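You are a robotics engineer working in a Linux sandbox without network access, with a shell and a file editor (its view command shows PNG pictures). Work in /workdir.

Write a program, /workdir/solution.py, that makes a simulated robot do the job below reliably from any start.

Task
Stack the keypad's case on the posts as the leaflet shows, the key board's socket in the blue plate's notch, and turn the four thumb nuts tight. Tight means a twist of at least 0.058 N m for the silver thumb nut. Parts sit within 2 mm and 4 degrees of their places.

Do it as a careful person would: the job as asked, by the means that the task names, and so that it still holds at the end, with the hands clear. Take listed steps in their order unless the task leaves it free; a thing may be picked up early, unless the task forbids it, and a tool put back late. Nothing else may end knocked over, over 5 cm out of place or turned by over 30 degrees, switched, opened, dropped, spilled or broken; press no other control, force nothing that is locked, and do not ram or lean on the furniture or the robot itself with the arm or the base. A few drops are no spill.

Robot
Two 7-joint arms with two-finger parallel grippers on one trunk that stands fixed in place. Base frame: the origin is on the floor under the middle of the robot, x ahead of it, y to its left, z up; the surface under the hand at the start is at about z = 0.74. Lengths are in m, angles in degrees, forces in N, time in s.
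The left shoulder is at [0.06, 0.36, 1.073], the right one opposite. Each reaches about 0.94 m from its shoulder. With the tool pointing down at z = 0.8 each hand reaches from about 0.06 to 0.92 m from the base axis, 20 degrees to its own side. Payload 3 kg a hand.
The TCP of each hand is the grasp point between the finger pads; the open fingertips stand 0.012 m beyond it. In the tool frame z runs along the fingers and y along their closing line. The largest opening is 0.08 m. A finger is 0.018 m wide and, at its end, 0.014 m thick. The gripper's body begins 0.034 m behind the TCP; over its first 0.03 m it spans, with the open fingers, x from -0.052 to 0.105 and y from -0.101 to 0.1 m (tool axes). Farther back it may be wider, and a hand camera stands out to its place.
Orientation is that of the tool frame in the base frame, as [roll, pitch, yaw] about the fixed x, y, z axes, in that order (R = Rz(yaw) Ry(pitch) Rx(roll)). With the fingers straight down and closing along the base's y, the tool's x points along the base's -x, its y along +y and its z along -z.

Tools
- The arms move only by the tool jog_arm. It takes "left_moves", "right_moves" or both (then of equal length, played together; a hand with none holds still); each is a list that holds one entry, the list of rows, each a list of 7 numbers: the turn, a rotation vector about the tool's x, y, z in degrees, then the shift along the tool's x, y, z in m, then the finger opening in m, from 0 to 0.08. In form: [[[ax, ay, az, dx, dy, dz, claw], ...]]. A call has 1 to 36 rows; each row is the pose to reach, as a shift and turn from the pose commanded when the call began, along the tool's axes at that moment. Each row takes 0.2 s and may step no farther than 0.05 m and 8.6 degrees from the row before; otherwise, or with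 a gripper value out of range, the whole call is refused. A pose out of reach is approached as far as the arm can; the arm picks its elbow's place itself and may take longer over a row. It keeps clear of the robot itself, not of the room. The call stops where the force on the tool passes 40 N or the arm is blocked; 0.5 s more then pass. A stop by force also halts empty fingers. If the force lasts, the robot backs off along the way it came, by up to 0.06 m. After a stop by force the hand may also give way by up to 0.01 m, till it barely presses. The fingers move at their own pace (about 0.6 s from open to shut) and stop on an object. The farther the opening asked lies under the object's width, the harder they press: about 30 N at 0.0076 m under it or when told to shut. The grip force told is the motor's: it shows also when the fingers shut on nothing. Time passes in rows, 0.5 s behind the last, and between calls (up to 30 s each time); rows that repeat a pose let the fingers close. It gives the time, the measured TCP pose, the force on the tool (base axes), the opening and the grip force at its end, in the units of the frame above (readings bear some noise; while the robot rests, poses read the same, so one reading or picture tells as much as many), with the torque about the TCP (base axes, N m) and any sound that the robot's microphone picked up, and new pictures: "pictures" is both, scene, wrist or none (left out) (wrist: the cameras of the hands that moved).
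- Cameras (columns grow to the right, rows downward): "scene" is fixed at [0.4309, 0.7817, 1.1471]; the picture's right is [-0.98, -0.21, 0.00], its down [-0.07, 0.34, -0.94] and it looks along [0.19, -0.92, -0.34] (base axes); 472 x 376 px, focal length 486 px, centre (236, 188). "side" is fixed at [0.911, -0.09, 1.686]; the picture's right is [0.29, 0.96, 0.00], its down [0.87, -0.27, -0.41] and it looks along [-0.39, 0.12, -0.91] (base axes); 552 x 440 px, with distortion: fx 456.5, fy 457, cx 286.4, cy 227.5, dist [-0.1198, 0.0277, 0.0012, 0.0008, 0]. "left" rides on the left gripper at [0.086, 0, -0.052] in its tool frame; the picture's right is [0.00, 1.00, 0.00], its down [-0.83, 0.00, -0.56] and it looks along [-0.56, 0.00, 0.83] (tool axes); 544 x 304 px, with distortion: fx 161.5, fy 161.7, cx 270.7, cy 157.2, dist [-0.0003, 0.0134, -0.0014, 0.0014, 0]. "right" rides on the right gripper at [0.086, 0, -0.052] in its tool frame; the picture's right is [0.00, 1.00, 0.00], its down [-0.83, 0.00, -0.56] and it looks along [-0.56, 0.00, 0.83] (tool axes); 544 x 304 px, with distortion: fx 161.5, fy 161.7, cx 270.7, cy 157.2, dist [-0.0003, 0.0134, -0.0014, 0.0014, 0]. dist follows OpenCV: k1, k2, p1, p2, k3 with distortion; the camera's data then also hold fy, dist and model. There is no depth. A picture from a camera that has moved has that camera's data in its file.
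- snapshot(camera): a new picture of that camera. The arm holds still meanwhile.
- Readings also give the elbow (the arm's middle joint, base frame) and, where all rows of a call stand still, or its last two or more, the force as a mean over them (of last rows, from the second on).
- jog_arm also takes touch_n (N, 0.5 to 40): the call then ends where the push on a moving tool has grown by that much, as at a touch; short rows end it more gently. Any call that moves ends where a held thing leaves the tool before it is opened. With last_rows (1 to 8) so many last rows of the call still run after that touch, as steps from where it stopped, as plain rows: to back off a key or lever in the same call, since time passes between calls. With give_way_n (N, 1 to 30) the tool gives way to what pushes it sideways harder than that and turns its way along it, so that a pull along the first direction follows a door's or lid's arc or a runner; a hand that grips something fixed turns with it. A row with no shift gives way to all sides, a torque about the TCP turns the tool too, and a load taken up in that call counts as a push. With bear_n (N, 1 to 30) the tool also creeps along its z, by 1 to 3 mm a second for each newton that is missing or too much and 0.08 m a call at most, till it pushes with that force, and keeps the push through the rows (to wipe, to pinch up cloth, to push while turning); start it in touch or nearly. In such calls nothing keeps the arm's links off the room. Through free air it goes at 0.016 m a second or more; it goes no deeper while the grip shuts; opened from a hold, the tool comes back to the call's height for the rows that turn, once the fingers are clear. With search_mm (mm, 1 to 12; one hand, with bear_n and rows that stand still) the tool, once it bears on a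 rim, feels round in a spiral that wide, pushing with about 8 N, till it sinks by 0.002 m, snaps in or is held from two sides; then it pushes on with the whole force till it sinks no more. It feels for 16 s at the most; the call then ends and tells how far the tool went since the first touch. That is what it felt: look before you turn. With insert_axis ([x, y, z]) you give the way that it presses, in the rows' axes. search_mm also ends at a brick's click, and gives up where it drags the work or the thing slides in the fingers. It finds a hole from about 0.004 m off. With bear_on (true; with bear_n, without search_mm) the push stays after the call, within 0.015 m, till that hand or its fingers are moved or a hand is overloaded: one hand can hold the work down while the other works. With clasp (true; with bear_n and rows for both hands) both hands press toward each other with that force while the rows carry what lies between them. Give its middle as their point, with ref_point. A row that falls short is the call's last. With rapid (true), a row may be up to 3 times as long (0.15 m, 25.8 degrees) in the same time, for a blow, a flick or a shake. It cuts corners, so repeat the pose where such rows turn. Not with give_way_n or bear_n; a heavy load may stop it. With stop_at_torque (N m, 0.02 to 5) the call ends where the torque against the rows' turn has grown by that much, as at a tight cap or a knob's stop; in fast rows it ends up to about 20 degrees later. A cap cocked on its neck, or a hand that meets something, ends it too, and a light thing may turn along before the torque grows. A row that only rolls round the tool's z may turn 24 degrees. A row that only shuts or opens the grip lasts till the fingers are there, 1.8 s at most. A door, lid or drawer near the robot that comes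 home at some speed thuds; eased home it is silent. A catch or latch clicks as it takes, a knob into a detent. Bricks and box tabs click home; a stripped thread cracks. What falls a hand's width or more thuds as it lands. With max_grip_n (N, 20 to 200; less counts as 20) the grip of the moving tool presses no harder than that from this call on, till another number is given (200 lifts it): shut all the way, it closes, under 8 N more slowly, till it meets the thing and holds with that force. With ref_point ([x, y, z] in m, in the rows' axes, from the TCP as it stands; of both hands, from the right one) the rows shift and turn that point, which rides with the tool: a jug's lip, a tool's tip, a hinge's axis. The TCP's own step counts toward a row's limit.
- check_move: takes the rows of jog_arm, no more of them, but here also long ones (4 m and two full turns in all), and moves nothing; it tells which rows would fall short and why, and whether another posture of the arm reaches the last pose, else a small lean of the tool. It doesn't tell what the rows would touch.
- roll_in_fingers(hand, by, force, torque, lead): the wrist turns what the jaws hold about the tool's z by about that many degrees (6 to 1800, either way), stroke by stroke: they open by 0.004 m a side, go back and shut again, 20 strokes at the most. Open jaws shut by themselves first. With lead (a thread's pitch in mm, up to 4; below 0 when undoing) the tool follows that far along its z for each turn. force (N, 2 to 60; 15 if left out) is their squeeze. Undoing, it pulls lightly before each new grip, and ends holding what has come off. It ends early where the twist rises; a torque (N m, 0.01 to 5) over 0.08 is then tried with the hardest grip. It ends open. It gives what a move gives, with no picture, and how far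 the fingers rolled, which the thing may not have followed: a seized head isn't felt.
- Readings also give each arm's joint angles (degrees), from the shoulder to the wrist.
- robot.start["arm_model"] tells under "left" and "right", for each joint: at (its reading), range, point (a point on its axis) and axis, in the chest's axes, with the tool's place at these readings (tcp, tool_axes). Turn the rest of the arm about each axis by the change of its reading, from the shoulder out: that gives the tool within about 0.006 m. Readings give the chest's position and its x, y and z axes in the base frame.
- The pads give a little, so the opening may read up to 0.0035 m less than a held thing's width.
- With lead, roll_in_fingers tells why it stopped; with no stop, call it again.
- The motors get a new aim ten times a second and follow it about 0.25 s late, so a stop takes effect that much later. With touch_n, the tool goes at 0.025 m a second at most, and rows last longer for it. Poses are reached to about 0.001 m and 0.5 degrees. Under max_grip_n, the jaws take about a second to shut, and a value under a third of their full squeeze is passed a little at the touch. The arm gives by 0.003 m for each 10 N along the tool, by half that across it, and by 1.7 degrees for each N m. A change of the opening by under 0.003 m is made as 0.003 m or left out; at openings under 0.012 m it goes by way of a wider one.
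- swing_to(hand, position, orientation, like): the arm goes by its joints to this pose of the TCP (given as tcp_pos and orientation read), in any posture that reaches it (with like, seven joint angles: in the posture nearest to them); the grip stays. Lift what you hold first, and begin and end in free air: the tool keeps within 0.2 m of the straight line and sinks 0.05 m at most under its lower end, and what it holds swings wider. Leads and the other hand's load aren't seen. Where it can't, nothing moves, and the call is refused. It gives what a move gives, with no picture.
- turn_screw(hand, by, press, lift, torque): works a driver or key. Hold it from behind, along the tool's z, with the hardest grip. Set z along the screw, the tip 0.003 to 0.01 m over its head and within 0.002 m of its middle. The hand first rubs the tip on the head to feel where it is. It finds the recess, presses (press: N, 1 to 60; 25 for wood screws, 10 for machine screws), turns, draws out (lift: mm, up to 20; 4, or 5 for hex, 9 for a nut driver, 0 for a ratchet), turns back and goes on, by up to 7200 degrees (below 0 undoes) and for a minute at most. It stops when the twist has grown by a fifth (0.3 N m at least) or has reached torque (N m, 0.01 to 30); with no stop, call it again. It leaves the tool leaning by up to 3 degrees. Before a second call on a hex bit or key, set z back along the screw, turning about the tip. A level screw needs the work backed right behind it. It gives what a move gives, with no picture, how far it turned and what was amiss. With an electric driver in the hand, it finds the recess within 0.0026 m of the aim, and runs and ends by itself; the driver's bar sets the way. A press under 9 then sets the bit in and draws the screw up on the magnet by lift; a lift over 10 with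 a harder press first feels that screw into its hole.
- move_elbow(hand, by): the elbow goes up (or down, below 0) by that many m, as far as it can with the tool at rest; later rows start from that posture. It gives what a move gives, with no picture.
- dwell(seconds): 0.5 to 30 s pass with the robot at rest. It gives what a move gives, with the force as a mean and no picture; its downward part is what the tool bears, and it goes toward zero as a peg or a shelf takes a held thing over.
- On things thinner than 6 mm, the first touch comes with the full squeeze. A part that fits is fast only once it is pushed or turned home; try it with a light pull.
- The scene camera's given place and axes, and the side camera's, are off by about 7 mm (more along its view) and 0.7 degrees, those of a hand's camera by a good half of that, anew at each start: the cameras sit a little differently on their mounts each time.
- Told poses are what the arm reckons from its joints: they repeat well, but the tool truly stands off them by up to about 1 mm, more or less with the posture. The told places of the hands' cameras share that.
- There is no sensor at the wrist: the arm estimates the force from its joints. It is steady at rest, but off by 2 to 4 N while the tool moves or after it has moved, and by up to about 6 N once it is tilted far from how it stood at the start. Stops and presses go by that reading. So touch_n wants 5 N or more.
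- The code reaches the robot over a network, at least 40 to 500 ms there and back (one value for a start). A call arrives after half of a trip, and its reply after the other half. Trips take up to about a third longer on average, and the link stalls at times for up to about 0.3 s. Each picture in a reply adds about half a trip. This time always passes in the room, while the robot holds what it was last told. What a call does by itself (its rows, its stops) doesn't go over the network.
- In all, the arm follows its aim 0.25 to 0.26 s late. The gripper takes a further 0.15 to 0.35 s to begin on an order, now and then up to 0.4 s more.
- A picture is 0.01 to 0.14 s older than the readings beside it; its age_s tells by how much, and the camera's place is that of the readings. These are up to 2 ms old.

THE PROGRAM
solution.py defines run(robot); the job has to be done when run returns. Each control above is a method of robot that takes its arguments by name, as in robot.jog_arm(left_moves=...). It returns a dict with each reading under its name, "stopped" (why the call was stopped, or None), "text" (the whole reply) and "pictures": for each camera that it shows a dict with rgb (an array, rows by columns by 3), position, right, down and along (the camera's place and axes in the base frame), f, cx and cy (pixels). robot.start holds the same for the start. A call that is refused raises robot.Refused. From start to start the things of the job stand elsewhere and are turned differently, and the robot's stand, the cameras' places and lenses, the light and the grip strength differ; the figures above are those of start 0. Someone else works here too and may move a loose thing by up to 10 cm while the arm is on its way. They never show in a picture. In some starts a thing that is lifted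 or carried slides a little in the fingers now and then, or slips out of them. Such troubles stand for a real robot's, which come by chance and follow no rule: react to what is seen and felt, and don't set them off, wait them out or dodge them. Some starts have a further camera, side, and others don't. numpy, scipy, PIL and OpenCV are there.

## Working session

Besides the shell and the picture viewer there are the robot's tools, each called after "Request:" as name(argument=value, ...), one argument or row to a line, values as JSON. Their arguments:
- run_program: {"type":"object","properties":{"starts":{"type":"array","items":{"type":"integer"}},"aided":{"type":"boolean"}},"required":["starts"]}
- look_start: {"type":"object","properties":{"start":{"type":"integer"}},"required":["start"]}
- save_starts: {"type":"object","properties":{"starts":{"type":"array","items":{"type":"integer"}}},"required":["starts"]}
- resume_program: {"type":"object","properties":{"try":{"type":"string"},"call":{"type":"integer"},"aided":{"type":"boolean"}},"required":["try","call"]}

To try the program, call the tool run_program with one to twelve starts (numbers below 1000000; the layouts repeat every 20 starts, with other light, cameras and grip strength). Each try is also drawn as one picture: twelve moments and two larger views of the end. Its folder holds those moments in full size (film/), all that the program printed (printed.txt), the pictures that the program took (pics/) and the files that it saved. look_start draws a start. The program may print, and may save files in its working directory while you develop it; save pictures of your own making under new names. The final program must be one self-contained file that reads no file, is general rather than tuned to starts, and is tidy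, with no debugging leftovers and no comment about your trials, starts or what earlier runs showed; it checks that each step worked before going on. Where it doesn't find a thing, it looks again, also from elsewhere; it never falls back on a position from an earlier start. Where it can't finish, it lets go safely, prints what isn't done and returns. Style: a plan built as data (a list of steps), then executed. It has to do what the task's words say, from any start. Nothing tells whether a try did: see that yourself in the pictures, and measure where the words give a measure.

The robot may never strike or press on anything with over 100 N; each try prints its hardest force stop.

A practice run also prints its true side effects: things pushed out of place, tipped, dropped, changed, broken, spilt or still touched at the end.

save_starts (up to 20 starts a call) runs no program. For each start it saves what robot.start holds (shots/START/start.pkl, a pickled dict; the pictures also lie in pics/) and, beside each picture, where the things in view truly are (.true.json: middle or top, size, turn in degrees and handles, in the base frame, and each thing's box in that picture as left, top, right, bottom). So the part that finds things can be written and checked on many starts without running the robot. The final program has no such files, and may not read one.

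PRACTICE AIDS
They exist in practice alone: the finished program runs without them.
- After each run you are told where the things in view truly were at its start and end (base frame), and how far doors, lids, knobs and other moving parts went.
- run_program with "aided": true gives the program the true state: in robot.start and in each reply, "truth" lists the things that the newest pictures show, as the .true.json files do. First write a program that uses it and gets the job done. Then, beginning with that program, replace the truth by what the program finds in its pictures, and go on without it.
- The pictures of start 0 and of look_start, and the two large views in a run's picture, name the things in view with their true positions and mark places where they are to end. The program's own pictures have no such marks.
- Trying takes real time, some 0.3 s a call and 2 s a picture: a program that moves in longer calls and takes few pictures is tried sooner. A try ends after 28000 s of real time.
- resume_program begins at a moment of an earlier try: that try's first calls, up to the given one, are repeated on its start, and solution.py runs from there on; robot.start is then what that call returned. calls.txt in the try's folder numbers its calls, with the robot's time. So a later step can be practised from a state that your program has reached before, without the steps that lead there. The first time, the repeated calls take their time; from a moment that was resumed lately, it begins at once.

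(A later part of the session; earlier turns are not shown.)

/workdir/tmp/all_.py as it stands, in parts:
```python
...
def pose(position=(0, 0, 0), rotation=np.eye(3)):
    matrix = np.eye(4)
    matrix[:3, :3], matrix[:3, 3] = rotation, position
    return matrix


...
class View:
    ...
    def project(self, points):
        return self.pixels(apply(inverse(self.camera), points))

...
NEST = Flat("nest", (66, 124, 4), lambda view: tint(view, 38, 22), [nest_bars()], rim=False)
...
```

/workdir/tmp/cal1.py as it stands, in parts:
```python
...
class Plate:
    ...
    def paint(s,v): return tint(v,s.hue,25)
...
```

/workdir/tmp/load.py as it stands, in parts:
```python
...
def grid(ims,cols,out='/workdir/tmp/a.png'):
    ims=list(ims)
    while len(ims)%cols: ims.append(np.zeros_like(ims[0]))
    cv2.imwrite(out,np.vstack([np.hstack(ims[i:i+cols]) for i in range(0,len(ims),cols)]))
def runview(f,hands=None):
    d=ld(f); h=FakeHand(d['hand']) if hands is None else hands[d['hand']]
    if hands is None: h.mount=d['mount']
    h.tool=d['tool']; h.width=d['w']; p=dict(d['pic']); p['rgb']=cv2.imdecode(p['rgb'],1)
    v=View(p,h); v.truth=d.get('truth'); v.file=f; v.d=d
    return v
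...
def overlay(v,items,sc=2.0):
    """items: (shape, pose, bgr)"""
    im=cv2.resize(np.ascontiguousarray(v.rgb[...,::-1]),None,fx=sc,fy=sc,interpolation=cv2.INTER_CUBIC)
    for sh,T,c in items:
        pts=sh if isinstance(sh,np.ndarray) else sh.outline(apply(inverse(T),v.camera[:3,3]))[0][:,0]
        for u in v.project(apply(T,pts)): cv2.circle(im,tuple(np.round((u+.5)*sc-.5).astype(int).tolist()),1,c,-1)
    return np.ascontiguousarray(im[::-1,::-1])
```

Request:
run_program(
  starts=[60,62,63,64,66,68,71,72,73,74,77,78],
  aided=true,
)

```text
start 60: the program ran to its end; ended at 580 s after 264 calls; force stops 0; side effects: none; picture: runs/021_start60/film.png
truly, at the start (base frame, m): purple case plate middle [0.668, 0.231, 0.758], turned -90.0 degrees; blue case plate middle [0.752, -0.231, 0.758], turned -90.0 degrees; white key board middle [0.752, 0.089, 0.768], turned -90.0 degrees; teal case plate middle [0.584, -0.231, 0.758], turned -90.0 degrees; green case plate middle [0.752, 0.231, 0.758], turned -90.0 degrees; yellow case plate middle [0.752, -0.089, 0.758], turned -90.0 degrees; orange case plate middle [0.584, 0.231, 0.758], turned -90.0 degrees; red case plate middle [0.668, -0.231, 0.758], turned -90.0 degrees; grey foam pad middle [0.584, 0.104, 0.758], turned -90.0 degrees; silver thumb nut middle [0.668, 0.082, 0.756], turned 20.0 degrees; silver thumb nut middle [0.62, -0.027, 0.756], turned -92.0 degrees; silver thumb nut middle [0.617, -0.097, 0.756], turned -152.0 degrees; silver thumb nut middle [0.728, 0.006, 0.756], turned 136.0 degrees; brass bottom plate middle [0.668, 0.0, 0.767], turned -90.0 degrees; black kit board middle [0.668, 0.0, 0.749], turned -90.0 degrees; green plug middle [0.634, 0.585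, 0.745], turned -90.0 degrees
truly, at the end (base frame, m): purple case plate middle [0.668, 0.0, 0.758], turned -90.0 degrees; blue case plate middle [0.668, 0.0, 0.761], turned -90.0 degrees; white key board middle [0.668, 0.0, 0.773], turned -90.0 degrees; teal case plate middle [0.668, 0.001, 0.766], turned -90.0 degrees; green case plate middle [0.693, 0.045, 0.77], turned -85.0 degrees; yellow case plate middle [0.752, -0.089, 0.758], turned -90.0 degrees; orange case plate middle [0.584, 0.231, 0.758], turned -90.0 degrees; red case plate middle [0.668, -0.231, 0.758], turned -90.0 degrees; grey foam pad middle [0.668, 0.0, 0.758], turned -91.0 degrees; silver thumb nut middle [0.668, 0.082, 0.756], turned 20.0 degrees; silver thumb nut middle [0.62, -0.027, 0.756], turned -92.0 degrees; silver thumb nut middle [0.617, -0.097, 0.756], turned -152.0 degrees; silver thumb nut middle [0.735, 0.005, 0.758], turned 129.0 degrees; brass bottom plate middle [0.668, 0.0, 0.767], turned -90.0 degrees; black kit board middle [0.668, 0.0, 0.749], turned -90.0 degrees; leaflet middle [0.927, 0.015, 0.873], turned -96.0 degrees
Trouble, trying to stack the purple plate: test drop of the purple plate
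Trouble, trying to stack the green plate: test drop of the green plate
Trouble, trying to stack the green plate: there is no clear grip on the green plate
Trouble, trying to stack the green plate: there is no clear grip on the green plate
Trouble, trying to stack the green plate: there is no clear grip on the green plate
Trouble, trying to stack the green plate: there is no clear grip on the green plate
Trouble, trying to stack the green plate: there is no clear grip on the green plate
Trouble, trying to stack the green plate: there is no clear grip on the green plate
Not done: stack the green plate; stack the yellow plate; stack the orange plate; stack the red plate; measure the posts; put on nut 1 and turn it tight; put on

start 62: the program ran to its end; ended at 309 s after 173 calls; force stops 0; side effects: none; picture: runs/021_start62/film.png
truly, at the start (base frame, m): purple case plate middle [0.718, 0.181, 0.758], turned -90.0 degrees; blue case plate middle [0.802, -0.281, 0.758], turned -90.0 degrees; white key board middle [0.802, 0.039, 0.768], turned -90.0 degrees; teal case plate middle [0.634, -0.281, 0.758], turned -90.0 degrees; green case plate middle [0.802, 0.181, 0.758], turned -90.0 degrees; yellow case plate middle [0.802, -0.139, 0.758], turned -90.0 degrees; orange case plate middle [0.634, 0.181, 0.758], turned -90.0 degrees; red case plate middle [0.718, -0.281, 0.758], turned -90.0 degrees; grey foam pad middle [0.634, 0.054, 0.758], turned -90.0 degrees; silver thumb nut middle [0.724, 0.036, 0.756], turned -88.0 degrees; silver thumb nut middle [0.652, -0.006, 0.756], turned -110.0 degrees; silver thumb nut middle [0.611, -0.013, 0.756], turned 68.0 degrees; silver thumb nut middle [0.679, -0.168, 0.756], turned 130.0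 degrees; brass bottom plate middle [0.718, -0.05, 0.767], turned -90.0 degrees; black kit board middle [0.718, -0.05, 0.749], turned -90.0 degrees
truly, at the end (base frame, m): purple case plate middle [0.718, 0.181, 0.758], turned -90.0 degrees; blue case plate middle [0.802, -0.281, 0.758], turned -90.0 degrees; white key board middle [0.802, 0.039, 0.768], turned -90.0 degrees; teal case plate middle [0.634, -0.281, 0.758], turned -90.0 degrees; green case plate middle [0.802, 0.181, 0.758], turned -90.0 degrees; yellow case plate middle [0.802, -0.139, 0.758], turned -90.0 degrees; orange case plate middle [0.634, 0.181, 0.758], turned -90.0 degrees; red case plate middle [0.718, -0.281, 0.758], turned -90.0 degrees; grey foam pad middle [0.634, 0.054, 0.758], turned -90.0 degrees; silver thumb nut middle [0.724, 0.036, 0.756], turned -88.0 degrees; silver thumb nut middle [0.652, -0.006, 0.756], turned -110.0 degrees; silver thumb nut middle [0.611, -0.013, 0.756], turned 68.0 degrees; silver thumb nut middle [0.679, -0.168, 0.756], turned 130.0 degrees; brass bottom plate middle [0.718, -0.05, 0.767], turned -90.0 degrees; black kit board middle [0.718, -0.05, 0.749], turned -90.0 degrees; leaflet middle [0.967, -0.039, 0.873], turned -85.0 degrees
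Trouble, trying to get the left hand ready: the nest is not to be seen from close by
Trouble, trying to get the left hand ready: the nest is not to be seen from close by
Trouble, trying to get the left hand ready: the nest is not to be seen from close by
Trouble, trying to get the left hand ready: the nest is not to be seen from close by
Trouble, trying to get the left hand ready: the nest is not to be seen from close by
Trouble, trying to get the left hand ready: the nest is not to be seen from close by
Trouble, trying to get the left hand ready: the nest is not to be seen from close by
Not done: get the left hand ready; get the right hand ready; survey the parts; stack the purple plate; stack the foam pad; stack the blue plate; stack the key b

start 63: the program ran to its end; ended at 609 s after 342 calls; force stops 0; side effects: none; picture: runs/021_start63/film.png
truly, at the start (base frame, m): purple case plate middle [0.718, 0.331, 0.758], turned -90.0 degrees; blue case plate middle [0.802, -0.131, 0.758], turned -90.0 degrees; white key board middle [0.758, 0.214, 0.765], turned 178.0 degrees; teal case plate middle [0.634, -0.131, 0.758], turned -90.0 degrees; green case plate middle [0.802, 0.331, 0.758], turned -90.0 degrees; yellow case plate middle [0.802, 0.011, 0.758], turned -90.0 degrees; orange case plate middle [0.634, 0.331, 0.758], turned -90.0 degrees; red case plate middle [0.718, -0.131, 0.758], turned -90.0 degrees; grey foam pad middle [0.634, 0.204, 0.758], turned -90.0 degrees; silver thumb nut middle [0.67, 0.186, 0.756], turned -101.0 degrees; silver thumb nut middle [0.658, 0.07, 0.756], turned -111.0 degrees; silver thumb nut middle [0.672, -0.008, 0.756], turned 100.0 degrees; silver thumb nut middle [0.586, 0.218, 0.748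], turned 85.0 degrees; brass bottom plate middle [0.718, 0.1, 0.767], turned -90.0 degrees; black kit board middle [0.718, 0.1, 0.749], turned -90.0 degrees; leaflet middle [0.956, 0.084, 0.873], turned -88.0 degrees
truly, at the end (base frame, m): purple case plate middle [0.718, 0.1, 0.758], turned -89.0 degrees; blue case plate middle [0.718, 0.1, 0.761], turned -90.0 degrees; white key board middle [0.718, 0.1, 0.773], turned -90.0 degrees; teal case plate middle [0.719, 0.101, 0.766], turned -90.0 degrees; green case plate middle [0.718, 0.101, 0.769], turned -90.0 degrees; yellow case plate middle [0.747, 0.081, 0.774], turned -88.0 degrees; orange case plate middle [0.634, 0.331, 0.758], turned -90.0 degrees; red case plate middle [0.718, -0.131, 0.758], turned -90.0 degrees; grey foam pad middle [0.719, 0.1, 0.758], turned -89.0 degrees; silver thumb nut middle [0.67, 0.186, 0.756], turned -101.0 degrees; silver thumb nut middle [0.658, 0.07, 0.756], turned -111.0 degrees; silver thumb nut middle [0.672, -0.008, 0.756], turned 100.0 degrees; silver thumb nut middle [0.586, 0.218, 0.748], turned 85.0 degrees; brass bottom plate middle [0.718, 0.1, 0.767], turned -90.0 degrees; black kit board middle [0.718, 0.1, 0.749], turned -90.0 degrees; leaflet middle [0.964, 0.084, 0.873], turned -88.0 degrees
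Trouble, trying to stack the purple plate: test drop of the purple plate
Trouble, trying to stack the foam pad: test drop of the foam pad
Trouble, trying to stack the blue plate: test drop of the blue plate
Trouble, trying to stack the key board: test drop of the key board
Trouble, trying to stack the yellow plate: test drop of the yellow plate
Trouble, trying to stack the yellow plate: the yellow plate is no longer where it was
Trouble, trying to stack the yellow plate: there is no clear grip on the yellow plate
Trouble, trying to stack the yellow plate: the yellow plate is no longer where it was
Trouble, trying to stack the yellow plate: the yellow plate is no longer where it was
Trouble, trying to stack the yellow plate: the yellow plate is no longer where it was
Trouble, trying to stack the yellow plate: the yellow plate is no longer where it was
Not done: stack the yellow plate; stack the orange plate; stack the red plate; measure the posts; put on nut 1 and turn it tight; put on nut 2 and turn it tight

start 64: the program ran to its end; ended at 1032 s after 403 calls; force stops 0; side effects: none; picture: runs/021_start64/film.png
truly, at the start (base frame, m): purple case plate middle [0.718, 0.131, 0.758], turned -90.0 degrees; blue case plate middle [0.802, -0.331, 0.758], turned -90.0 degrees; white key board middle [0.802, -0.011, 0.768], turned -90.0 degrees; teal case plate middle [0.634, -0.331, 0.758], turned -90.0 degrees; green case plate middle [0.802, 0.131, 0.758], turned -90.0 degrees; yellow case plate middle [0.802, -0.189, 0.758], turned -90.0 degrees; orange case plate middle [0.634, 0.131, 0.758], turned -90.0 degrees; red case plate middle [0.718, -0.331, 0.758], turned -90.0 degrees; grey foam pad middle [0.634, 0.004, 0.758],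 turned -90.0 degrees; silver thumb nut middle [0.614, -0.107, 0.756], turned -38.0 degrees; silver thumb nut middle [0.703, -0.001, 0.756], turned 172.0 degrees; silver thumb nut middle [0.624, -0.18, 0.756], turned -112.0 degrees; silver thumb nut middle [0.711, -0.197, 0.756], turned 169.0 degrees; brass bottom plate middle [0.718, -0.1, 0.767], turned -90.0 degrees; black kit board middle [0.718, -0.1, 0.749], turned -90.0 degrees; green plug middle [0.684, 0.485, 0.745], turned -90.0 degrees
truly, at the end (base frame, m): purple case plate middle [0.717, -0.101, 0.758], turned -90.0 degrees; blue case plate middle [0.718, -0.1, 0.761], turned -90.0 degrees; white key board middle [0.717, -0.101, 0.773], turned -90.0 degrees; teal case plate middle [0.718, -0.1, 0.766], turned -90.0 degrees; green case plate middle [0.718, -0.101, 0.769], turned -90.0 degrees; yellow case plate middle [0.785, -0.172, 0.756], turned -90.0 degrees; orange case plate middle [0.634, 0.131, 0.758], turned -90.0 degrees; red case plate middle [0.718, -0.331, 0.758], turned -90.0 degrees; grey foam pad middle [0.717, -0.1, 0.758], turned -90.0 degrees; silver thumb nut middle [0.614, -0.107, 0.756], turned -38.0 degrees; silver thumb nut middle [0.703, -0.001, 0.756], turned 172.0 degrees; silver thumb nut middle [0.624, -0.18, 0.756], turned -112.0 degrees; silver thumb nut middle [0.711, -0.197, 0.756], turned 170.0 degrees; brass bottom plate middle [0.718, -0.1, 0.767], turned -90.0 degrees; black kit board middle [0.718, -0.1, 0.749], turned -90.0 degrees; leaflet middle [0.98, -0.12, 0.873], turned -93.0 degrees
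Trouble, trying to stack the key board: the key board is not seen in the fingers
Trouble, trying to stack the key board: the key board is not seen in the fingers
Trouble, trying to stack the key board: test drop of the key board
Trouble, trying to stack the key board: the key board is not seen in the fingers
Trouble, trying to stack the key board: the key board is not seen in the fingers
Trouble, trying to stack the yellow plate: test drop of the yellow plate
Trouble, trying to stack the yellow plate: the fingers met something on their way down round the yellow plate
Trouble, trying to stack the yellow plate: there is no clear grip on the yellow plate
Trouble, trying to stack the yellow plate: there is no clear grip on the yellow plate
Trouble, trying to stack the yellow plate: there is no clear grip on the yellow plate
Trouble, trying to stack the yellow plate: there is no clear grip on the yellow plate
Trouble, trying to stack the yellow plate: there is no clear grip on the yellow plate
Not done: stack the yellow plate; stack the orange plate; stack the red plate; measure the posts; put on nut 1 and turn it tight; put on nut 2 and turn it tight

start 66: the program ran to its end; ended at 802 s after 282 calls; force stops 0; side effects: none; picture: runs/021_start66/film.png
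truly, at the start (base frame, m): purple case plate middle [0.568, 0.231, 0.758], turned -90.0 degrees; blue case plate middle [0.652, -0.231, 0.758], turned -90.0 degrees; white key board middle [0.652, 0.089, 0.768], turned -90.0 degrees; teal case plate middle [0.484, -0.231, 0.758], turned -90.0 degrees; green case plate middle [0.652, 0.231, 0.758], turned -90.0 degrees; yellow case plate middle [0.652, -0.089, 0.758], turned -90.0 degrees; orange case plate middle [0.484, 0.231, 0.758], turned -90.0 degrees; red case plate middle [0.568, -0.231, 0.758], turned -90.0 degrees; grey foam pad middle [0.484, 0.104, 0.758], turned -90.0 degrees; silver thumb nut middle [0.512, -0.046, 0.756], turned 77.0 degrees; silver thumb nut middle [0.545, 0.089, 0.756], turned 13.0 degrees; silver thumb nut middle [0.546, -0.133, 0.756], turned -85.0 degrees; silver thumb nut middle [0.553, -0.098, 0.756], turned 18.0 degrees; brass bottom plate middle [0.568, 0.0, 0.767], turned -90.0 degrees; black kit board middle [0.568, 0.0, 0.749], turned -90.0 degrees; leaflet middle [0.823, -0.057, 0.873], turned -96.0 degrees
truly, at the end (base frame, m): purple case plate middle [0.568, 0.001, 0.758], turned -90.0 degrees; blue case plate middle [0.569, 0.0, 0.761], turned -90.0 degrees; white key board middle [0.568, 0.0, 0.773], turned -90.0 degrees; teal case plate middle [0.568, 0.001, 0.766], turned -90.0 degrees; green case plate middle [0.615, 0.129, 0.755], turned -90.0 degrees; yellow case plate middle [0.652, -0.089, 0.758], turned -90.0 degrees; orange case plate middle [0.484, 0.231, 0.758], turned -90.0 degrees; red case plate middle [0.568, -0.231, 0.758], turned -90.0 degrees; grey foam pad middle [0.568, 0.001, 0.758], turned -89.0 degrees; silver thumb nut middle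 [0.512, -0.046, 0.756], turned 77.0 degrees; silver thumb nut middle [0.545, 0.089, 0.756], turned 13.0 degrees; silver thumb nut middle [0.546, -0.133, 0.756], turned -85.0 degrees; silver thumb nut middle [0.553, -0.098, 0.756], turned 18.0 degrees; brass bottom plate middle [0.568, 0.0, 0.767], turned -90.0 degrees; black kit board middle [0.568, 0.0, 0.749], turned -90.0 degrees; leaflet middle [0.827, -0.057, 0.873], turned -95.0 degrees
Trouble, trying to stack the purple plate: test drop of the purple plate
Trouble, trying to stack the foam pad: test drop of the foam pad
Trouble, trying to stack the green plate: test drop of the green plate
Trouble, trying to stack the green plate: there is no clear grip on the green plate
Trouble, trying to stack the green plate: there is no clear grip on the green plate
Trouble, trying to stack the green plate: there is no clear grip on the green plate
Trouble, trying to stack the green plate: there is no clear grip on the green plate
Trouble, trying to stack the green plate: there is no clear grip on the green plate
Trouble, trying to stack the green plate: there is no clear grip on the green plate
Not done: stack the green plate; stack the yellow plate; stack the orange plate; stack the red plate; measure the posts; put on nut 1 and turn it tight; put on

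start 68: the program ran to its end; ended at 2618 s after 1038 calls; force stops 0; side effects: none; picture: runs/021_start68/film.png
truly, at the start (base frame, m): purple case plate middle [0.668, 0.231, 0.758], turned -90.0 degrees; blue case plate middle [0.752, -0.231, 0.758], turned -90.0 degrees; white key board middle [0.706, 0.117, 0.765], turned 6.0 degrees; teal case plate middle [0.584, -0.231, 0.758], turned -90.0 degrees; green case plate middle [0.752, 0.231, 0.758], turned -90.0 degrees; yellow case plate middle [0.752, -0.089, 0.758], turned -90.0 degrees; orange case plate middle [0.584, 0.231, 0.758], turned -90.0 degrees; red case plate middle [0.668, -0.231, 0.758], turned -90.0 degrees; grey foam pad middle [0.584, 0.104, 0.758], turned -90.0 degrees; silver thumb nut middle [0.584, 0.007, 0.756], turned 139.0 degrees; silver thumb nut middle [0.584, -0.028, 0.756], turned -90.0 degrees; silver thumb nut middle [0.63, -0.121, 0.756], turned -13.0 degrees; silver thumb nut middle [0.672, -0.116, 0.756], turned 11.0 degrees; brass bottom plate middle [0.668, 0.0, 0.767], turned -90.0 degrees; black kit board middle [0.668, 0.0, 0.749], turned -90.0 degrees; green plug middle [0.634, 0.585, 0.745], turned -90.0 degrees
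truly, at the end (base frame, m): purple case plate middle [0.679, 0.0, 0.76], turned -89.0 degrees; blue case plate middle [0.679, 0.001, 0.763], turned -89.0 degrees; white key board middle [0.678, 0.001, 0.775], turned -89.0 degrees; teal case plate middle [0.678, 0.001, 0.767], turned -89.0 degrees; green case plate middle [0.678, 0.0, 0.77], turned -89.0 degrees; yellow case plate middle [0.678, 0.0, 0.773], turned -89.0 degrees; orange case plate middle [0.678, 0.001, 0.776], turned -89.0 degrees; red case plate middle [0.677, 0.001, 0.779], turned -89.0 degrees; grey foam pad middle [0.678, 0.001, 0.76], turned -89.0 degrees; silver thumb nut middle [0.613, 0.013, 0.756], turned 141.0 degrees; silver thumb nut middle [0.616, 0.01, 0.769], turned -84.0 degrees; silver thumb nut middle [0.697, -0.048, 0.788], turned 8.0 degrees; silver thumb nut middle [0.695, 0.05, 0.788], turned 5.0 degrees; black kit board middle [0.668, 0.0, 0.749], turned -90.0 degrees; brass bottom plate middle [0.678, 0.0, 0.769], turned -89.0 degrees
Trouble, trying to stack the foam pad: test drop of the foam pad
Trouble, trying to stack the orange plate: test drop of the orange plate
Trouble, trying to put on nut 1 and turn it tight: test drop of the thumb nut
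Trouble, trying to put on nut 3 and turn it tight: test drop of the thumb nut
Trouble, trying to put on nut 3 and turn it tight: the right hand did not arrive: stopped in row 5 (right hand): the held thing left the tool; the com
Trouble, trying to put on nut 3 and turn it tight: no loose thumb nut is to be seen
Trouble, trying to put on nut 3 and turn it tight: no loose thumb nut is to be seen
Trouble, trying to put on nut 3 and turn it tight: the right hand did not arrive: 19 mm and 74 degrees off
Trouble, trying to put on nut 3 and turn it tight: the right hand did not arrive: 266 mm and 11 degrees off
Trouble, trying to put on nut 3 and turn it tight: the right hand did not arrive: 250 mm and 10 degrees off
Not done: put on nut 3 and turn it tight; put on nut 4 and turn it tight; take the hands clear

start 71: the program ran to its end; ended at 317 s after 173 calls; force stops 0; side effects: none; picture: runs/021_start71/film.png
truly, at the start (base frame, m): purple case plate middle [0.718, 0.281, 0.758], turned -90.0 degrees; blue case plate middle [0.802, -0.181, 0.758], turned -90.0 degrees; white key board middle [0.802, 0.139, 0.768], turned -90.0 degrees; teal case plate middle [0.634, -0.181, 0.758], turned -90.0 degrees; green case plate middle [0.802, 0.281, 0.758], turned -90.0 degrees; yellow case plate middle [0.802, -0.039, 0.758], turned -90.0 degrees; orange case plate middle [0.634, 0.281, 0.758], turned -90.0 degrees; red case plate middle [0.718, -0.181, 0.758], turned -90.0 degrees; grey foam pad middle [0.634, 0.154, 0.758], turned -90.0 degrees; silver thumb nut middle [0.675, 0.137, 0.756], turned -47.0 degrees; silver thumb nut middle [0.634, 0.022, 0.756], turned -90.0 degrees; silver thumb nut middle [0.611, 0.096, 0.756], turned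 -179.0 degrees; silver thumb nut middle [0.664, -0.07, 0.756], turned 24.0 degrees; brass bottom plate middle [0.718, 0.05, 0.767], turned -90.0 degrees; black kit board middle [0.718, 0.05, 0.749], turned -90.0 degrees
truly, at the end (base frame, m): purple case plate middle [0.718, 0.281, 0.758], turned -90.0 degrees; blue case plate middle [0.802, -0.181, 0.758], turned -90.0 degrees; white key board middle [0.802, 0.139, 0.768], turned -90.0 degrees; teal case plate middle [0.634, -0.181, 0.758], turned -90.0 degrees; green case plate middle [0.802, 0.281, 0.758], turned -90.0 degrees; yellow case plate middle [0.802, -0.039, 0.758], turned -90.0 degrees; orange case plate middle [0.634, 0.281, 0.758], turned -90.0 degrees; red case plate middle [0.718, -0.181, 0.758], turned -90.0 degrees; grey foam pad middle [0.634, 0.154, 0.758], turned -90.0 degrees; silver thumb nut middle [0.675, 0.137, 0.756], turned -47.0 degrees; silver thumb nut middle [0.634, 0.022, 0.756], turned -90.0 degrees; silver thumb nut middle [0.611, 0.096, 0.756], turned -179.0 degrees; silver thumb nut middle [0.664, -0.07, 0.756], turned 24.0 degrees; brass bottom plate middle [0.718, 0.05, 0.767], turned -90.0 degrees; black kit board middle [0.718, 0.05, 0.749], turned -90.0 degrees; leaflet middle [0.955, 0.157, 0.873], turned -89.0 degrees
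Trouble, trying to get the left hand ready: the nest is not to be seen from close by
Trouble, trying to get the left hand ready: the nest is not to be seen from close by
Trouble, trying to get the left hand ready: the nest is not to be seen from close by
Trouble, trying to get the left hand ready: the nest is not to be seen from close by
Trouble, trying to get the left hand ready: the nest is not to be seen from close by
Trouble, trying to get the left hand ready: the nest is not to be seen from close by
Trouble, trying to get the left hand ready: the nest is not to be seen from close by
Not done: get the left hand ready; get the right hand ready; survey the parts; stack the purple plate; stack the foam pad; stack the blue plate; stack the key b

start 72: the program ran to its end; ended at 470 s after 181 calls; force stops 0; side effects: none; picture: runs/021_start72/film.png
truly, at the start (base frame, m): purple case plate middle [0.518, 0.181, 0.758], turned -90.0 degrees; blue case plate middle [0.602, -0.281, 0.758], turned -90.0 degrees; white key board middle [0.643, 0.038, 0.759], turned 90.0 degrees; teal case plate middle [0.434, -0.281, 0.758], turned -90.0 degrees; green case plate middle [0.602, 0.181, 0.758], turned -90.0 degrees; yellow case plate middle [0.602, -0.139, 0.758], turned -90.0 degrees; orange case plate middle [0.434, 0.181, 0.758], turned -90.0 degrees; red case plate middle [0.518, -0.281, 0.758], turned -90.0 degrees; grey foam pad middle [0.434, 0.054, 0.758], turned -90.0 degrees; silver thumb nut middle [0.424, -0.07, 0.756], turned 20.0 degrees; silver thumb nut middle [0.514, 0.081, 0.756], turned -177.0 degrees; silver thumb nut middle [0.542, 0.037, 0.756], turned 87.0 degrees; silver thumb nut middle [0.531, -0.186, 0.756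], turned -178.0 degrees; brass bottom plate middle [0.518, -0.05, 0.767], turned -90.0 degrees; black kit board middle [0.518, -0.05, 0.749], turned -90.0 degrees; leaflet middle [0.787, -0.076, 0.873], turned -88.0 degrees
truly, at the end (base frame, m): purple case plate middle [0.518, -0.049, 0.758], turned -90.0 degrees; blue case plate middle [0.602, -0.281, 0.758], turned -90.0 degrees; white key board middle [0.643, 0.038, 0.759], turned 90.0 degrees; teal case plate middle [0.434, -0.281, 0.758], turned -90.0 degrees; green case plate middle [0.602, 0.181, 0.758], turned -90.0 degrees; yellow case plate middle [0.602, -0.139, 0.758], turned -90.0 degrees; orange case plate middle [0.434, 0.181, 0.758], turned -90.0 degrees; red case plate middle [0.518, -0.281, 0.758], turned -90.0 degrees; grey foam pad middle [0.42, -0.48, 0.741], turned -90.0 degrees; silver thumb nut middle [0.424, -0.07, 0.756], turned 20.0 degrees; silver thumb nut middle [0.514, 0.079, 0.756], turned -176.0 degrees; silver thumb nut middle [0.542, 0.037, 0.756], turned 87.0 degrees; silver thumb nut middle [0.531, -0.186, 0.756], turned -178.0 degrees; brass bottom plate middle [0.518, -0.05, 0.767], turned -90.0 degrees; black kit board middle [0.518, -0.05, 0.749], turned -90.0 degrees; leaflet middle [0.787, -0.076, 0.873], turned -88.0 degrees
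Trouble, trying to stack the purple plate: test drop of the purple plate
Trouble, trying to stack the foam pad: the fingers closed to 19.8 mm at the foam pad
Trouble, trying to stack the foam pad: the foam pad has moved
Trouble, trying to stack the foam pad: there is no clear grip on the foam pad
Trouble, trying to stack the foam pad: the foam pad is no longer where it was
Trouble, trying to stack the foam pad: there is no clear grip on the foam pad
Trouble, trying to stack the foam pad: there is no clear grip on the foam pad
Trouble, trying to stack the foam pad: there is no clear grip on the foam pad
Not done: stack the foam pad; stack the blue plate; stack the key board; stack the teal plate; stack the green plate; stack the yellow plate; stack the orange p

start 73: the program ran to its end; ended at 550 s after 180 calls; force stops 1, the hardest at 40 N; side effects: none; picture: runs/021_start73/film.png
truly, at the start (base frame, m): purple case plate middle [0.618, 0.181, 0.758], turned -90.0 degrees; blue case plate middle [0.702, -0.281, 0.758], turned -90.0 degrees; white key board middle [0.702, 0.039, 0.768], turned -90.0 degrees; teal case plate middle [0.534, -0.281, 0.758], turned -90.0 degrees; green case plate middle [0.702, 0.181, 0.758], turned -90.0 degrees; yellow case plate middle [0.702, -0.139, 0.758], turned -90.0 degrees; orange case plate middle [0.534, 0.181, 0.758], turned -90.0 degrees; red case plate middle [0.618, -0.281, 0.758], turned -90.0 degrees; grey foam pad middle [0.534, 0.054, 0.758], turned -90.0 degrees; silver thumb nut middle [0.576, 0.049, 0.756], turned 82.0 degrees; silver thumb nut middle [0.52, -0.006, 0.756], turned 41.0 degrees; silver thumb nut middle [0.626, -0.161, 0.756], turned -115.0 degrees; silver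 thumb nut middle [0.566, -0.129, 0.756], turned 94.0 degrees; green plug middle [0.584, 0.535, 0.745], turned -90.0 degrees; second keyboard half middle [0.698, 0.587, 0.761], turned -90.0 degrees; brass bottom plate middle [0.618, -0.05, 0.767], turned -90.0 degrees
truly, at the end (base frame, m): purple case plate middle [0.618, -0.05, 0.758], turned -90.0 degrees; blue case plate middle [0.702, -0.281, 0.758], turned -90.0 degrees; white key board middle [0.702, 0.039, 0.768], turned -90.0 degrees; teal case plate middle [0.534, -0.281, 0.758], turned -90.0 degrees; green case plate middle [0.702, 0.181, 0.758], turned -90.0 degrees; yellow case plate middle [0.702, -0.139, 0.758], turned -90.0 degrees; orange case plate middle [0.534, 0.181, 0.758], turned -90.0 degrees; red case plate middle [0.618, -0.281, 0.758], turned -90.0 degrees; grey foam pad middle [0.602, -0.03, 0.774], turned -91.0 degrees; silver thumb nut middle [0.576, 0.049, 0.756], turned 82.0 degrees; silver thumb nut middle [0.52, -0.006, 0.756], turned 41.0 degrees; silver thumb nut middle [0.626, -0.161, 0.756], turned -115.0 degrees; silver thumb nut middle [0.566, -0.129, 0.756], turned 94.0 degrees; brass bottom plate middle [0.618, -0.05, 0.767], turned -90.0 degrees; black kit board middle [0.618, -0.05, 0.749], turned -90.0 degrees; leaflet middle [0.875, 0.0, 0.873], turned -96.0 degrees
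Trouble, trying to stack the purple plate: test drop of the purple plate
Trouble, trying to stack the foam pad: test drop of the foam pad
Trouble, trying to stack the foam pad: there is no clear grip on the foam pad
Trouble, trying to stack the foam pad: there is no clear grip on the foam pad
Trouble, trying to stack the foam pad: there is no clear grip on the foam pad
Trouble, trying to stack the foam pad: there is no clear grip on the foam pad
Trouble, trying to stack the foam pad: there is no clear grip on the foam pad
Trouble, trying to stack the foam pad: there is no clear grip on the foam pad
Not done: stack the foam pad; stack the blue plate; stack the key board; stack the teal plate; stack the green plate; stack the yellow plate; stack the orange p

start 74: the program ran to its end; ended at 1661 s after 592 calls; force stops 0; side effects: none; picture: runs/021_start74/film.png
truly, at the start (base frame, m): purple case plate middle [0.518, 0.181, 0.758], turned -90.0 degrees; blue case plate middle [0.602, -0.281, 0.758], turned -90.0 degrees; white key board middle [0.611, 0.009, 0.767], turned 66.0 degrees; teal case plate middle [0.434, -0.281, 0.758], turned -90.0 degrees; green case plate middle [0.602, 0.181, 0.758], turned -90.0 degrees; yellow case plate middle [0.602, -0.139, 0.758], turned -90.0 degrees; orange case plate middle [0.434, 0.181, 0.758], turned -90.0 degrees; red case plate middle [0.518, -0.281, 0.758], turned -90.0 degrees; grey foam pad middle [0.434, 0.054, 0.758], turned -90.0 degrees; silver thumb nut middle [0.49, 0.059, 0.756], turned 59.0 degrees; silver thumb nut middle [0.434, -0.078, 0.756], turned -90.0 degrees; silver thumb nut middle [0.505, -0.186, 0.756], turned 152.0 degrees; silver thumb nut middle [0.52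, -0.138, 0.756], turned -1.0 degrees; brass bottom plate middle [0.518, -0.05, 0.767], turned -90.0 degrees; leaflet middle [0.784, -0.025, 0.873], turned -91.0 degrees; black kit board middle [0.518, -0.05, 0.749], turned -90.0 degrees
truly, at the end (base frame, m): purple case plate middle [0.519, -0.05, 0.758], turned -90.0 degrees; blue case plate middle [0.519, -0.05, 0.76], turned -90.0 degrees; white key board middle [0.519, -0.049, 0.772], turned -90.0 degrees; teal case plate middle [0.519, -0.05, 0.765], turned -90.0 degrees; green case plate middle [0.519, -0.049, 0.768], turned -90.0 degrees; yellow case plate middle [0.519, -0.049, 0.771], turned -90.0 degrees; orange case plate middle [0.519, -0.049, 0.774], turned -90.0 degrees; red case plate middle [0.519, -0.049, 0.777], turned -90.0 degrees; grey foam pad middle [0.52, -0.05, 0.758], turned -90.0 degrees; silver thumb nut middle [0.539, 0.0, 0.785], turned 87.0 degrees; silver thumb nut middle [0.458, -0.097, 0.758], turned -158.0 degrees; silver thumb nut middle [0.538, -0.098, 0.785], turned 179.0 degrees; silver thumb nut middle [0.499, 0.0, 0.784], turned -68.0 degrees; leaflet middle [0.784, -0.025, 0.873], turned -91.0 degrees; brass bottom plate middle [0.519, -0.049, 0.767], turned -90.0 degrees; black kit board middle [0.518, -0.05, 0.749], turned -90.0 degrees
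Trouble, trying to put on nut 4 and turn it tight: test drop of the thumb nut
Trouble, trying to put on nut 4 and turn it tight: test drop of the thumb nut
Trouble, trying to put on nut 4 and turn it tight: the right hand cannot get a view of [ 0.71 -0.08  0.74]
Trouble, trying to put on nut 4 and turn it tight: the right hand cannot get a view of [ 0.71 -0.08  0.74]
Trouble, trying to put on nut 4 and turn it tight: the right hand cannot get a view of [ 0.71 -0.08  0.74]
Trouble, trying to put on nut 4 and turn it tight: the right hand cannot get a view of [ 0.71 -0.08  0.74]
Trouble, trying to put on nut 4 and turn it tight: the right hand cannot get a view of [ 0.71 -0.08  0.74]
Not done: put on nut 4 and turn it tight; take the hands clear

start 77: the program ran to its end; ended at 294 s after 176 calls; force stops 0; side effects: none; picture: runs/021_start77/film.png
truly, at the start (base frame, m): purple case plate middle [0.668, 0.131, 0.758], turned -90.0 degrees; blue case plate middle [0.752, -0.331, 0.758], turned -90.0 degrees; white key board middle [0.752, -0.011, 0.768], turned -90.0 degrees; teal case plate middle [0.584, -0.331, 0.758], turned -90.0 degrees; green case plate middle [0.752, 0.131, 0.758], turned -90.0 degrees; yellow case plate middle [0.752, -0.189, 0.758], turned -90.0 degrees; orange case plate middle [0.584, 0.131, 0.758], turned -90.0 degrees; red case plate middle [0.668, -0.331, 0.758], turned -90.0 degrees; grey foam pad middle [0.584, 0.004, 0.758], turned -90.0 degrees; silver thumb nut middle [0.661, 0.018, 0.756], turned 29.0 degrees; silver thumb nut middle [0.654, -0.018, 0.756], turned -133.0 degrees; silver thumb nut middle [0.69, -0.226, 0.756], turned -161.0 degrees; silver thumb nut middle [0.524, -0.161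, 0.746], turned 68.0 degrees; brass bottom plate middle [0.668, -0.1, 0.767], turned -90.0 degrees; black kit board middle [0.668, -0.1, 0.749], turned -90.0 degrees; green plug middle [0.634, 0.485, 0.745], turned -90.0 degrees
truly, at the end (base frame, m): purple case plate middle [0.668, 0.131, 0.758], turned -90.0 degrees; blue case plate middle [0.752, -0.331, 0.758], turned -90.0 degrees; white key board middle [0.752, -0.011, 0.768], turned -90.0 degrees; teal case plate middle [0.584, -0.331, 0.758], turned -90.0 degrees; green case plate middle [0.752, 0.131, 0.758], turned -90.0 degrees; yellow case plate middle [0.752, -0.189, 0.758], turned -90.0 degrees; orange case plate middle [0.584, 0.131, 0.758], turned -90.0 degrees; red case plate middle [0.668, -0.331, 0.758], turned -90.0 degrees; grey foam pad middle [0.584, 0.004, 0.758], turned -90.0 degrees; silver thumb nut middle [0.661, 0.018, 0.756], turned 29.0 degrees; silver thumb nut middle [0.654, -0.018, 0.756], turned -133.0 degrees; silver thumb nut middle [0.69, -0.226, 0.756], turned -161.0 degrees; silver thumb nut middle [0.524, -0.161, 0.746], turned 68.0 degrees; brass bottom plate middle [0.668, -0.1, 0.767], turned -90.0 degrees; black kit board middle [0.668, -0.1, 0.749], turned -90.0 degrees; leaflet middle [0.929, -0.175, 0.873], turned -87.0 degrees
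Trouble, trying to get the left hand ready: the nest is not to be seen from close by
Trouble, trying to get the left hand ready: the nest is not to be seen from close by
Trouble, trying to get the left hand ready: the nest is not to be seen from close by
Trouble, trying to get the left hand ready: the nest is not to be seen from close by
Trouble, trying to get the left hand ready: the nest is not to be seen from close by
Trouble, trying to get the left hand ready: the nest is not to be seen from close by
Trouble, trying to get the left hand ready: the nest is not to be seen from close by
Not done: get the left hand ready; get the right hand ready; survey the parts; stack the purple plate; stack the foam pad; stack the blue plate; stack the key b

start 78: the program ran to its end; ended at 498 s after 183 calls; force stops 0; side effects: none; picture: runs/021_start78/film.png
truly, at the start (base frame, m): purple case plate middle [0.668, 0.231, 0.758], turned -90.0 degrees; blue case plate middle [0.752, -0.231, 0.758], turned -90.0 degrees; white key board middle [0.71, 0.109, 0.765], turned 166.0 degrees; teal case plate middle [0.584, -0.231, 0.758], turned -90.0 degrees; green case plate middle [0.752, 0.231, 0.758], turned -90.0 degrees; yellow case plate middle [0.752, -0.089, 0.758], turned -90.0 degrees; orange case plate middle [0.584, 0.231, 0.758], turned -90.0 degrees; red case plate middle [0.668, -0.231, 0.758], turned -90.0 degrees; grey foam pad middle [0.584, 0.104, 0.758], turned -90.0 degrees; silver thumb nut middle [0.615, -0.002, 0.756], turned 163.0 degrees; silver thumb nut middle [0.569, -0.011, 0.756], turned 34.0 degrees; silver thumb nut middle [0.682, -0.096, 0.756], turned -119.0 degrees; silver thumb nut middle [0.543, -0.09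, 0.746], turned 179.0 degrees; brass bottom plate middle [0.668, 0.0, 0.767], turned -90.0 degrees; black kit board middle [0.668, 0.0, 0.749], turned -90.0 degrees; leaflet middle [0.935, 0.112, 0.873], turned -91.0 degrees
truly, at the end (base frame, m): purple case plate middle [0.668, 0.0, 0.758], turned -90.0 degrees; blue case plate middle [0.742, -0.206, 0.756], turned -90.0 degrees; white key board middle [0.709, 0.109, 0.765], turned 166.0 degrees; teal case plate middle [0.584, -0.231, 0.758], turned -90.0 degrees; green case plate middle [0.752, 0.231, 0.758], turned -90.0 degrees; yellow case plate middle [0.752, -0.089, 0.758], turned -90.0 degrees; orange case plate middle [0.584, 0.231, 0.758], turned -90.0 degrees; red case plate middle [0.668, -0.231, 0.758], turned -90.0 degrees; grey foam pad middle [0.669, 0.0, 0.758], turned -90.0 degrees; silver thumb nut middle [0.615, -0.002, 0.756], turned 163.0 degrees; silver thumb nut middle [0.569, -0.011, 0.756], turned 34.0 degrees; silver thumb nut middle [0.682, -0.096, 0.756], turned -119.0 degrees; silver thumb nut middle [0.543, -0.09, 0.746], turned 179.0 degrees; brass bottom plate middle [0.668, 0.0, 0.767], turned -90.0 degrees; black kit board middle [0.668, 0.0, 0.749], turned -90.0 degrees; green cable middle [0.538, 0.635, 0.743]
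Trouble, trying to stack the blue plate: test drop of the blue plate
Trouble, trying to stack the blue plate: there is no clear grip on the blue plate
Trouble, trying to stack the blue plate: there is no clear grip on the blue plate
Trouble, trying to stack the blue plate: there is no clear grip on the blue plate
Trouble, trying to stack the blue plate: there is no clear grip on the blue plate
Trouble, trying to stack the blue plate: there is no clear grip on the blue plate
Trouble, trying to stack the blue plate: there is no clear grip on the blue plate
Not done: stack the blue plate; stack the key board; stack the teal plate; stack the green plate; stack the yellow plate; stack the orange plate; stack the red
```

```bash
cd /workdir/tmp; export OMP_NUM_THREADS=1 OPENBLAS_NUM_THREADS=1; for s in 62 71 77; do grep "fit nest\|calibrate" ../runs/021_start$s/log.txt | head -4 | cut -c1-150; done; echo; grep -h "fit nest" ../runs/021_start{60,63,64,66,68,72,73,74,78}/log.txt ../runs/017*/log.txt | awk '{printf "%s/%s ", $(NF-2), $NF}'; cat > t1.py <<'E'
from load import *
ims=[]
for run,c in (('021_start62',(.718,-.05)),('021_start71',(.718,.05)),('021_start77',(.668,-.1))):
    vs=[runview(f'/workdir/runs/{run}/v{n:03d}.pkl') for n in (8,9)]
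    T=pose((*c,.75))
    for v in vs:
        im=overlay(v,[(NEST,T,(0,255,0))],2.5)
        u=v.project(T[None,:3,3])[0]; x,y=int(im.shape[1]-u[0]*2.5),int(im.shape[0]-u[1]*2.5)
        ims.append(im[max(0,y-170):max(0,y-170)+340,x-190:x+190])
        p=cv2.resize(np.clip(NEST.paint(v)*3,0,255).astype(np.uint8),None,fx=2.5,fy=2.5)[::-1,::-1]
        ims.append(cv2.cvtColor(np.ascontiguousarray(p[max(0,y-170):max(0,y-170)+340,x-190:x+190]),cv2.COLOR_GRAY2BGR))
grid(ims,4)
E
python3 t1.py
```

```text
[49s cpu9 v7] calibrate left [ 0.81  0.47 -2.16] [-0.09  0.14  0.  ]
[58s cpu9 v9] fit nest [718.16 -55.7  750.61] yaw 0.4 tilt 0.1 sup 0.49 n 216
[90s cpu9 v14] calibrate left [ 1.04  0.57 -2.36] [-0.08  0.13 -0.09]
[100s cpu10 v16] fit nest [718.48 -55.81 750.52] yaw 0.4 tilt 0.2 sup 0.48 n 216
[50s cpu9 v7] calibrate left [-0.74 -0.55 -3.26] [0.24 0.29 0.05]
[59s cpu9 v9] fit nest [717.86  43.65 750.29] yaw -0.2 tilt 0.1 sup 0.47 n 216
[93s cpu9 v14] calibrate left [-0.64 -0.44 -3.06] [ 0.27  0.28 -0.04]
[103s cpu10 v16] fit nest [717.94  43.31 750.27] yaw -0.1 tilt 0.1 sup 0.47 n 216
[46s cpu9 v7] calibrate left [0.72 2.84 5.43] [0.03 0.09 0.17]
[54s cpu9 v9] fit nest [ 667.2  -106.53  749.92] yaw 0.0 tilt 0.2 sup 0.53 n 216
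[84s cpu10 v14] calibrate left [0.   2.92 5.47] [0.06 0.37 0.02]
[94s cpu10 v16] fit nest [ 667.29 -106.58  749.98] yaw 0.2 tilt 0.2 sup 0.52 n 216

0.98/216 0.87/216 0.97/216 0.99/216 1.00/216 0.92/216 0.98/216 0.86/216 0.97/216 0.99/216 0.98/216 0.99/216 0.98/216 0.93/216 0.97/216 0.97/216 0.97/216 0.86/216 0.97/216 0.91/216 0.98/216 0.96/216 1.00/216 0.87/216 0.96/216 0.97/216 0.98/216 0.87/216 0.99/216 0.87/216 
```

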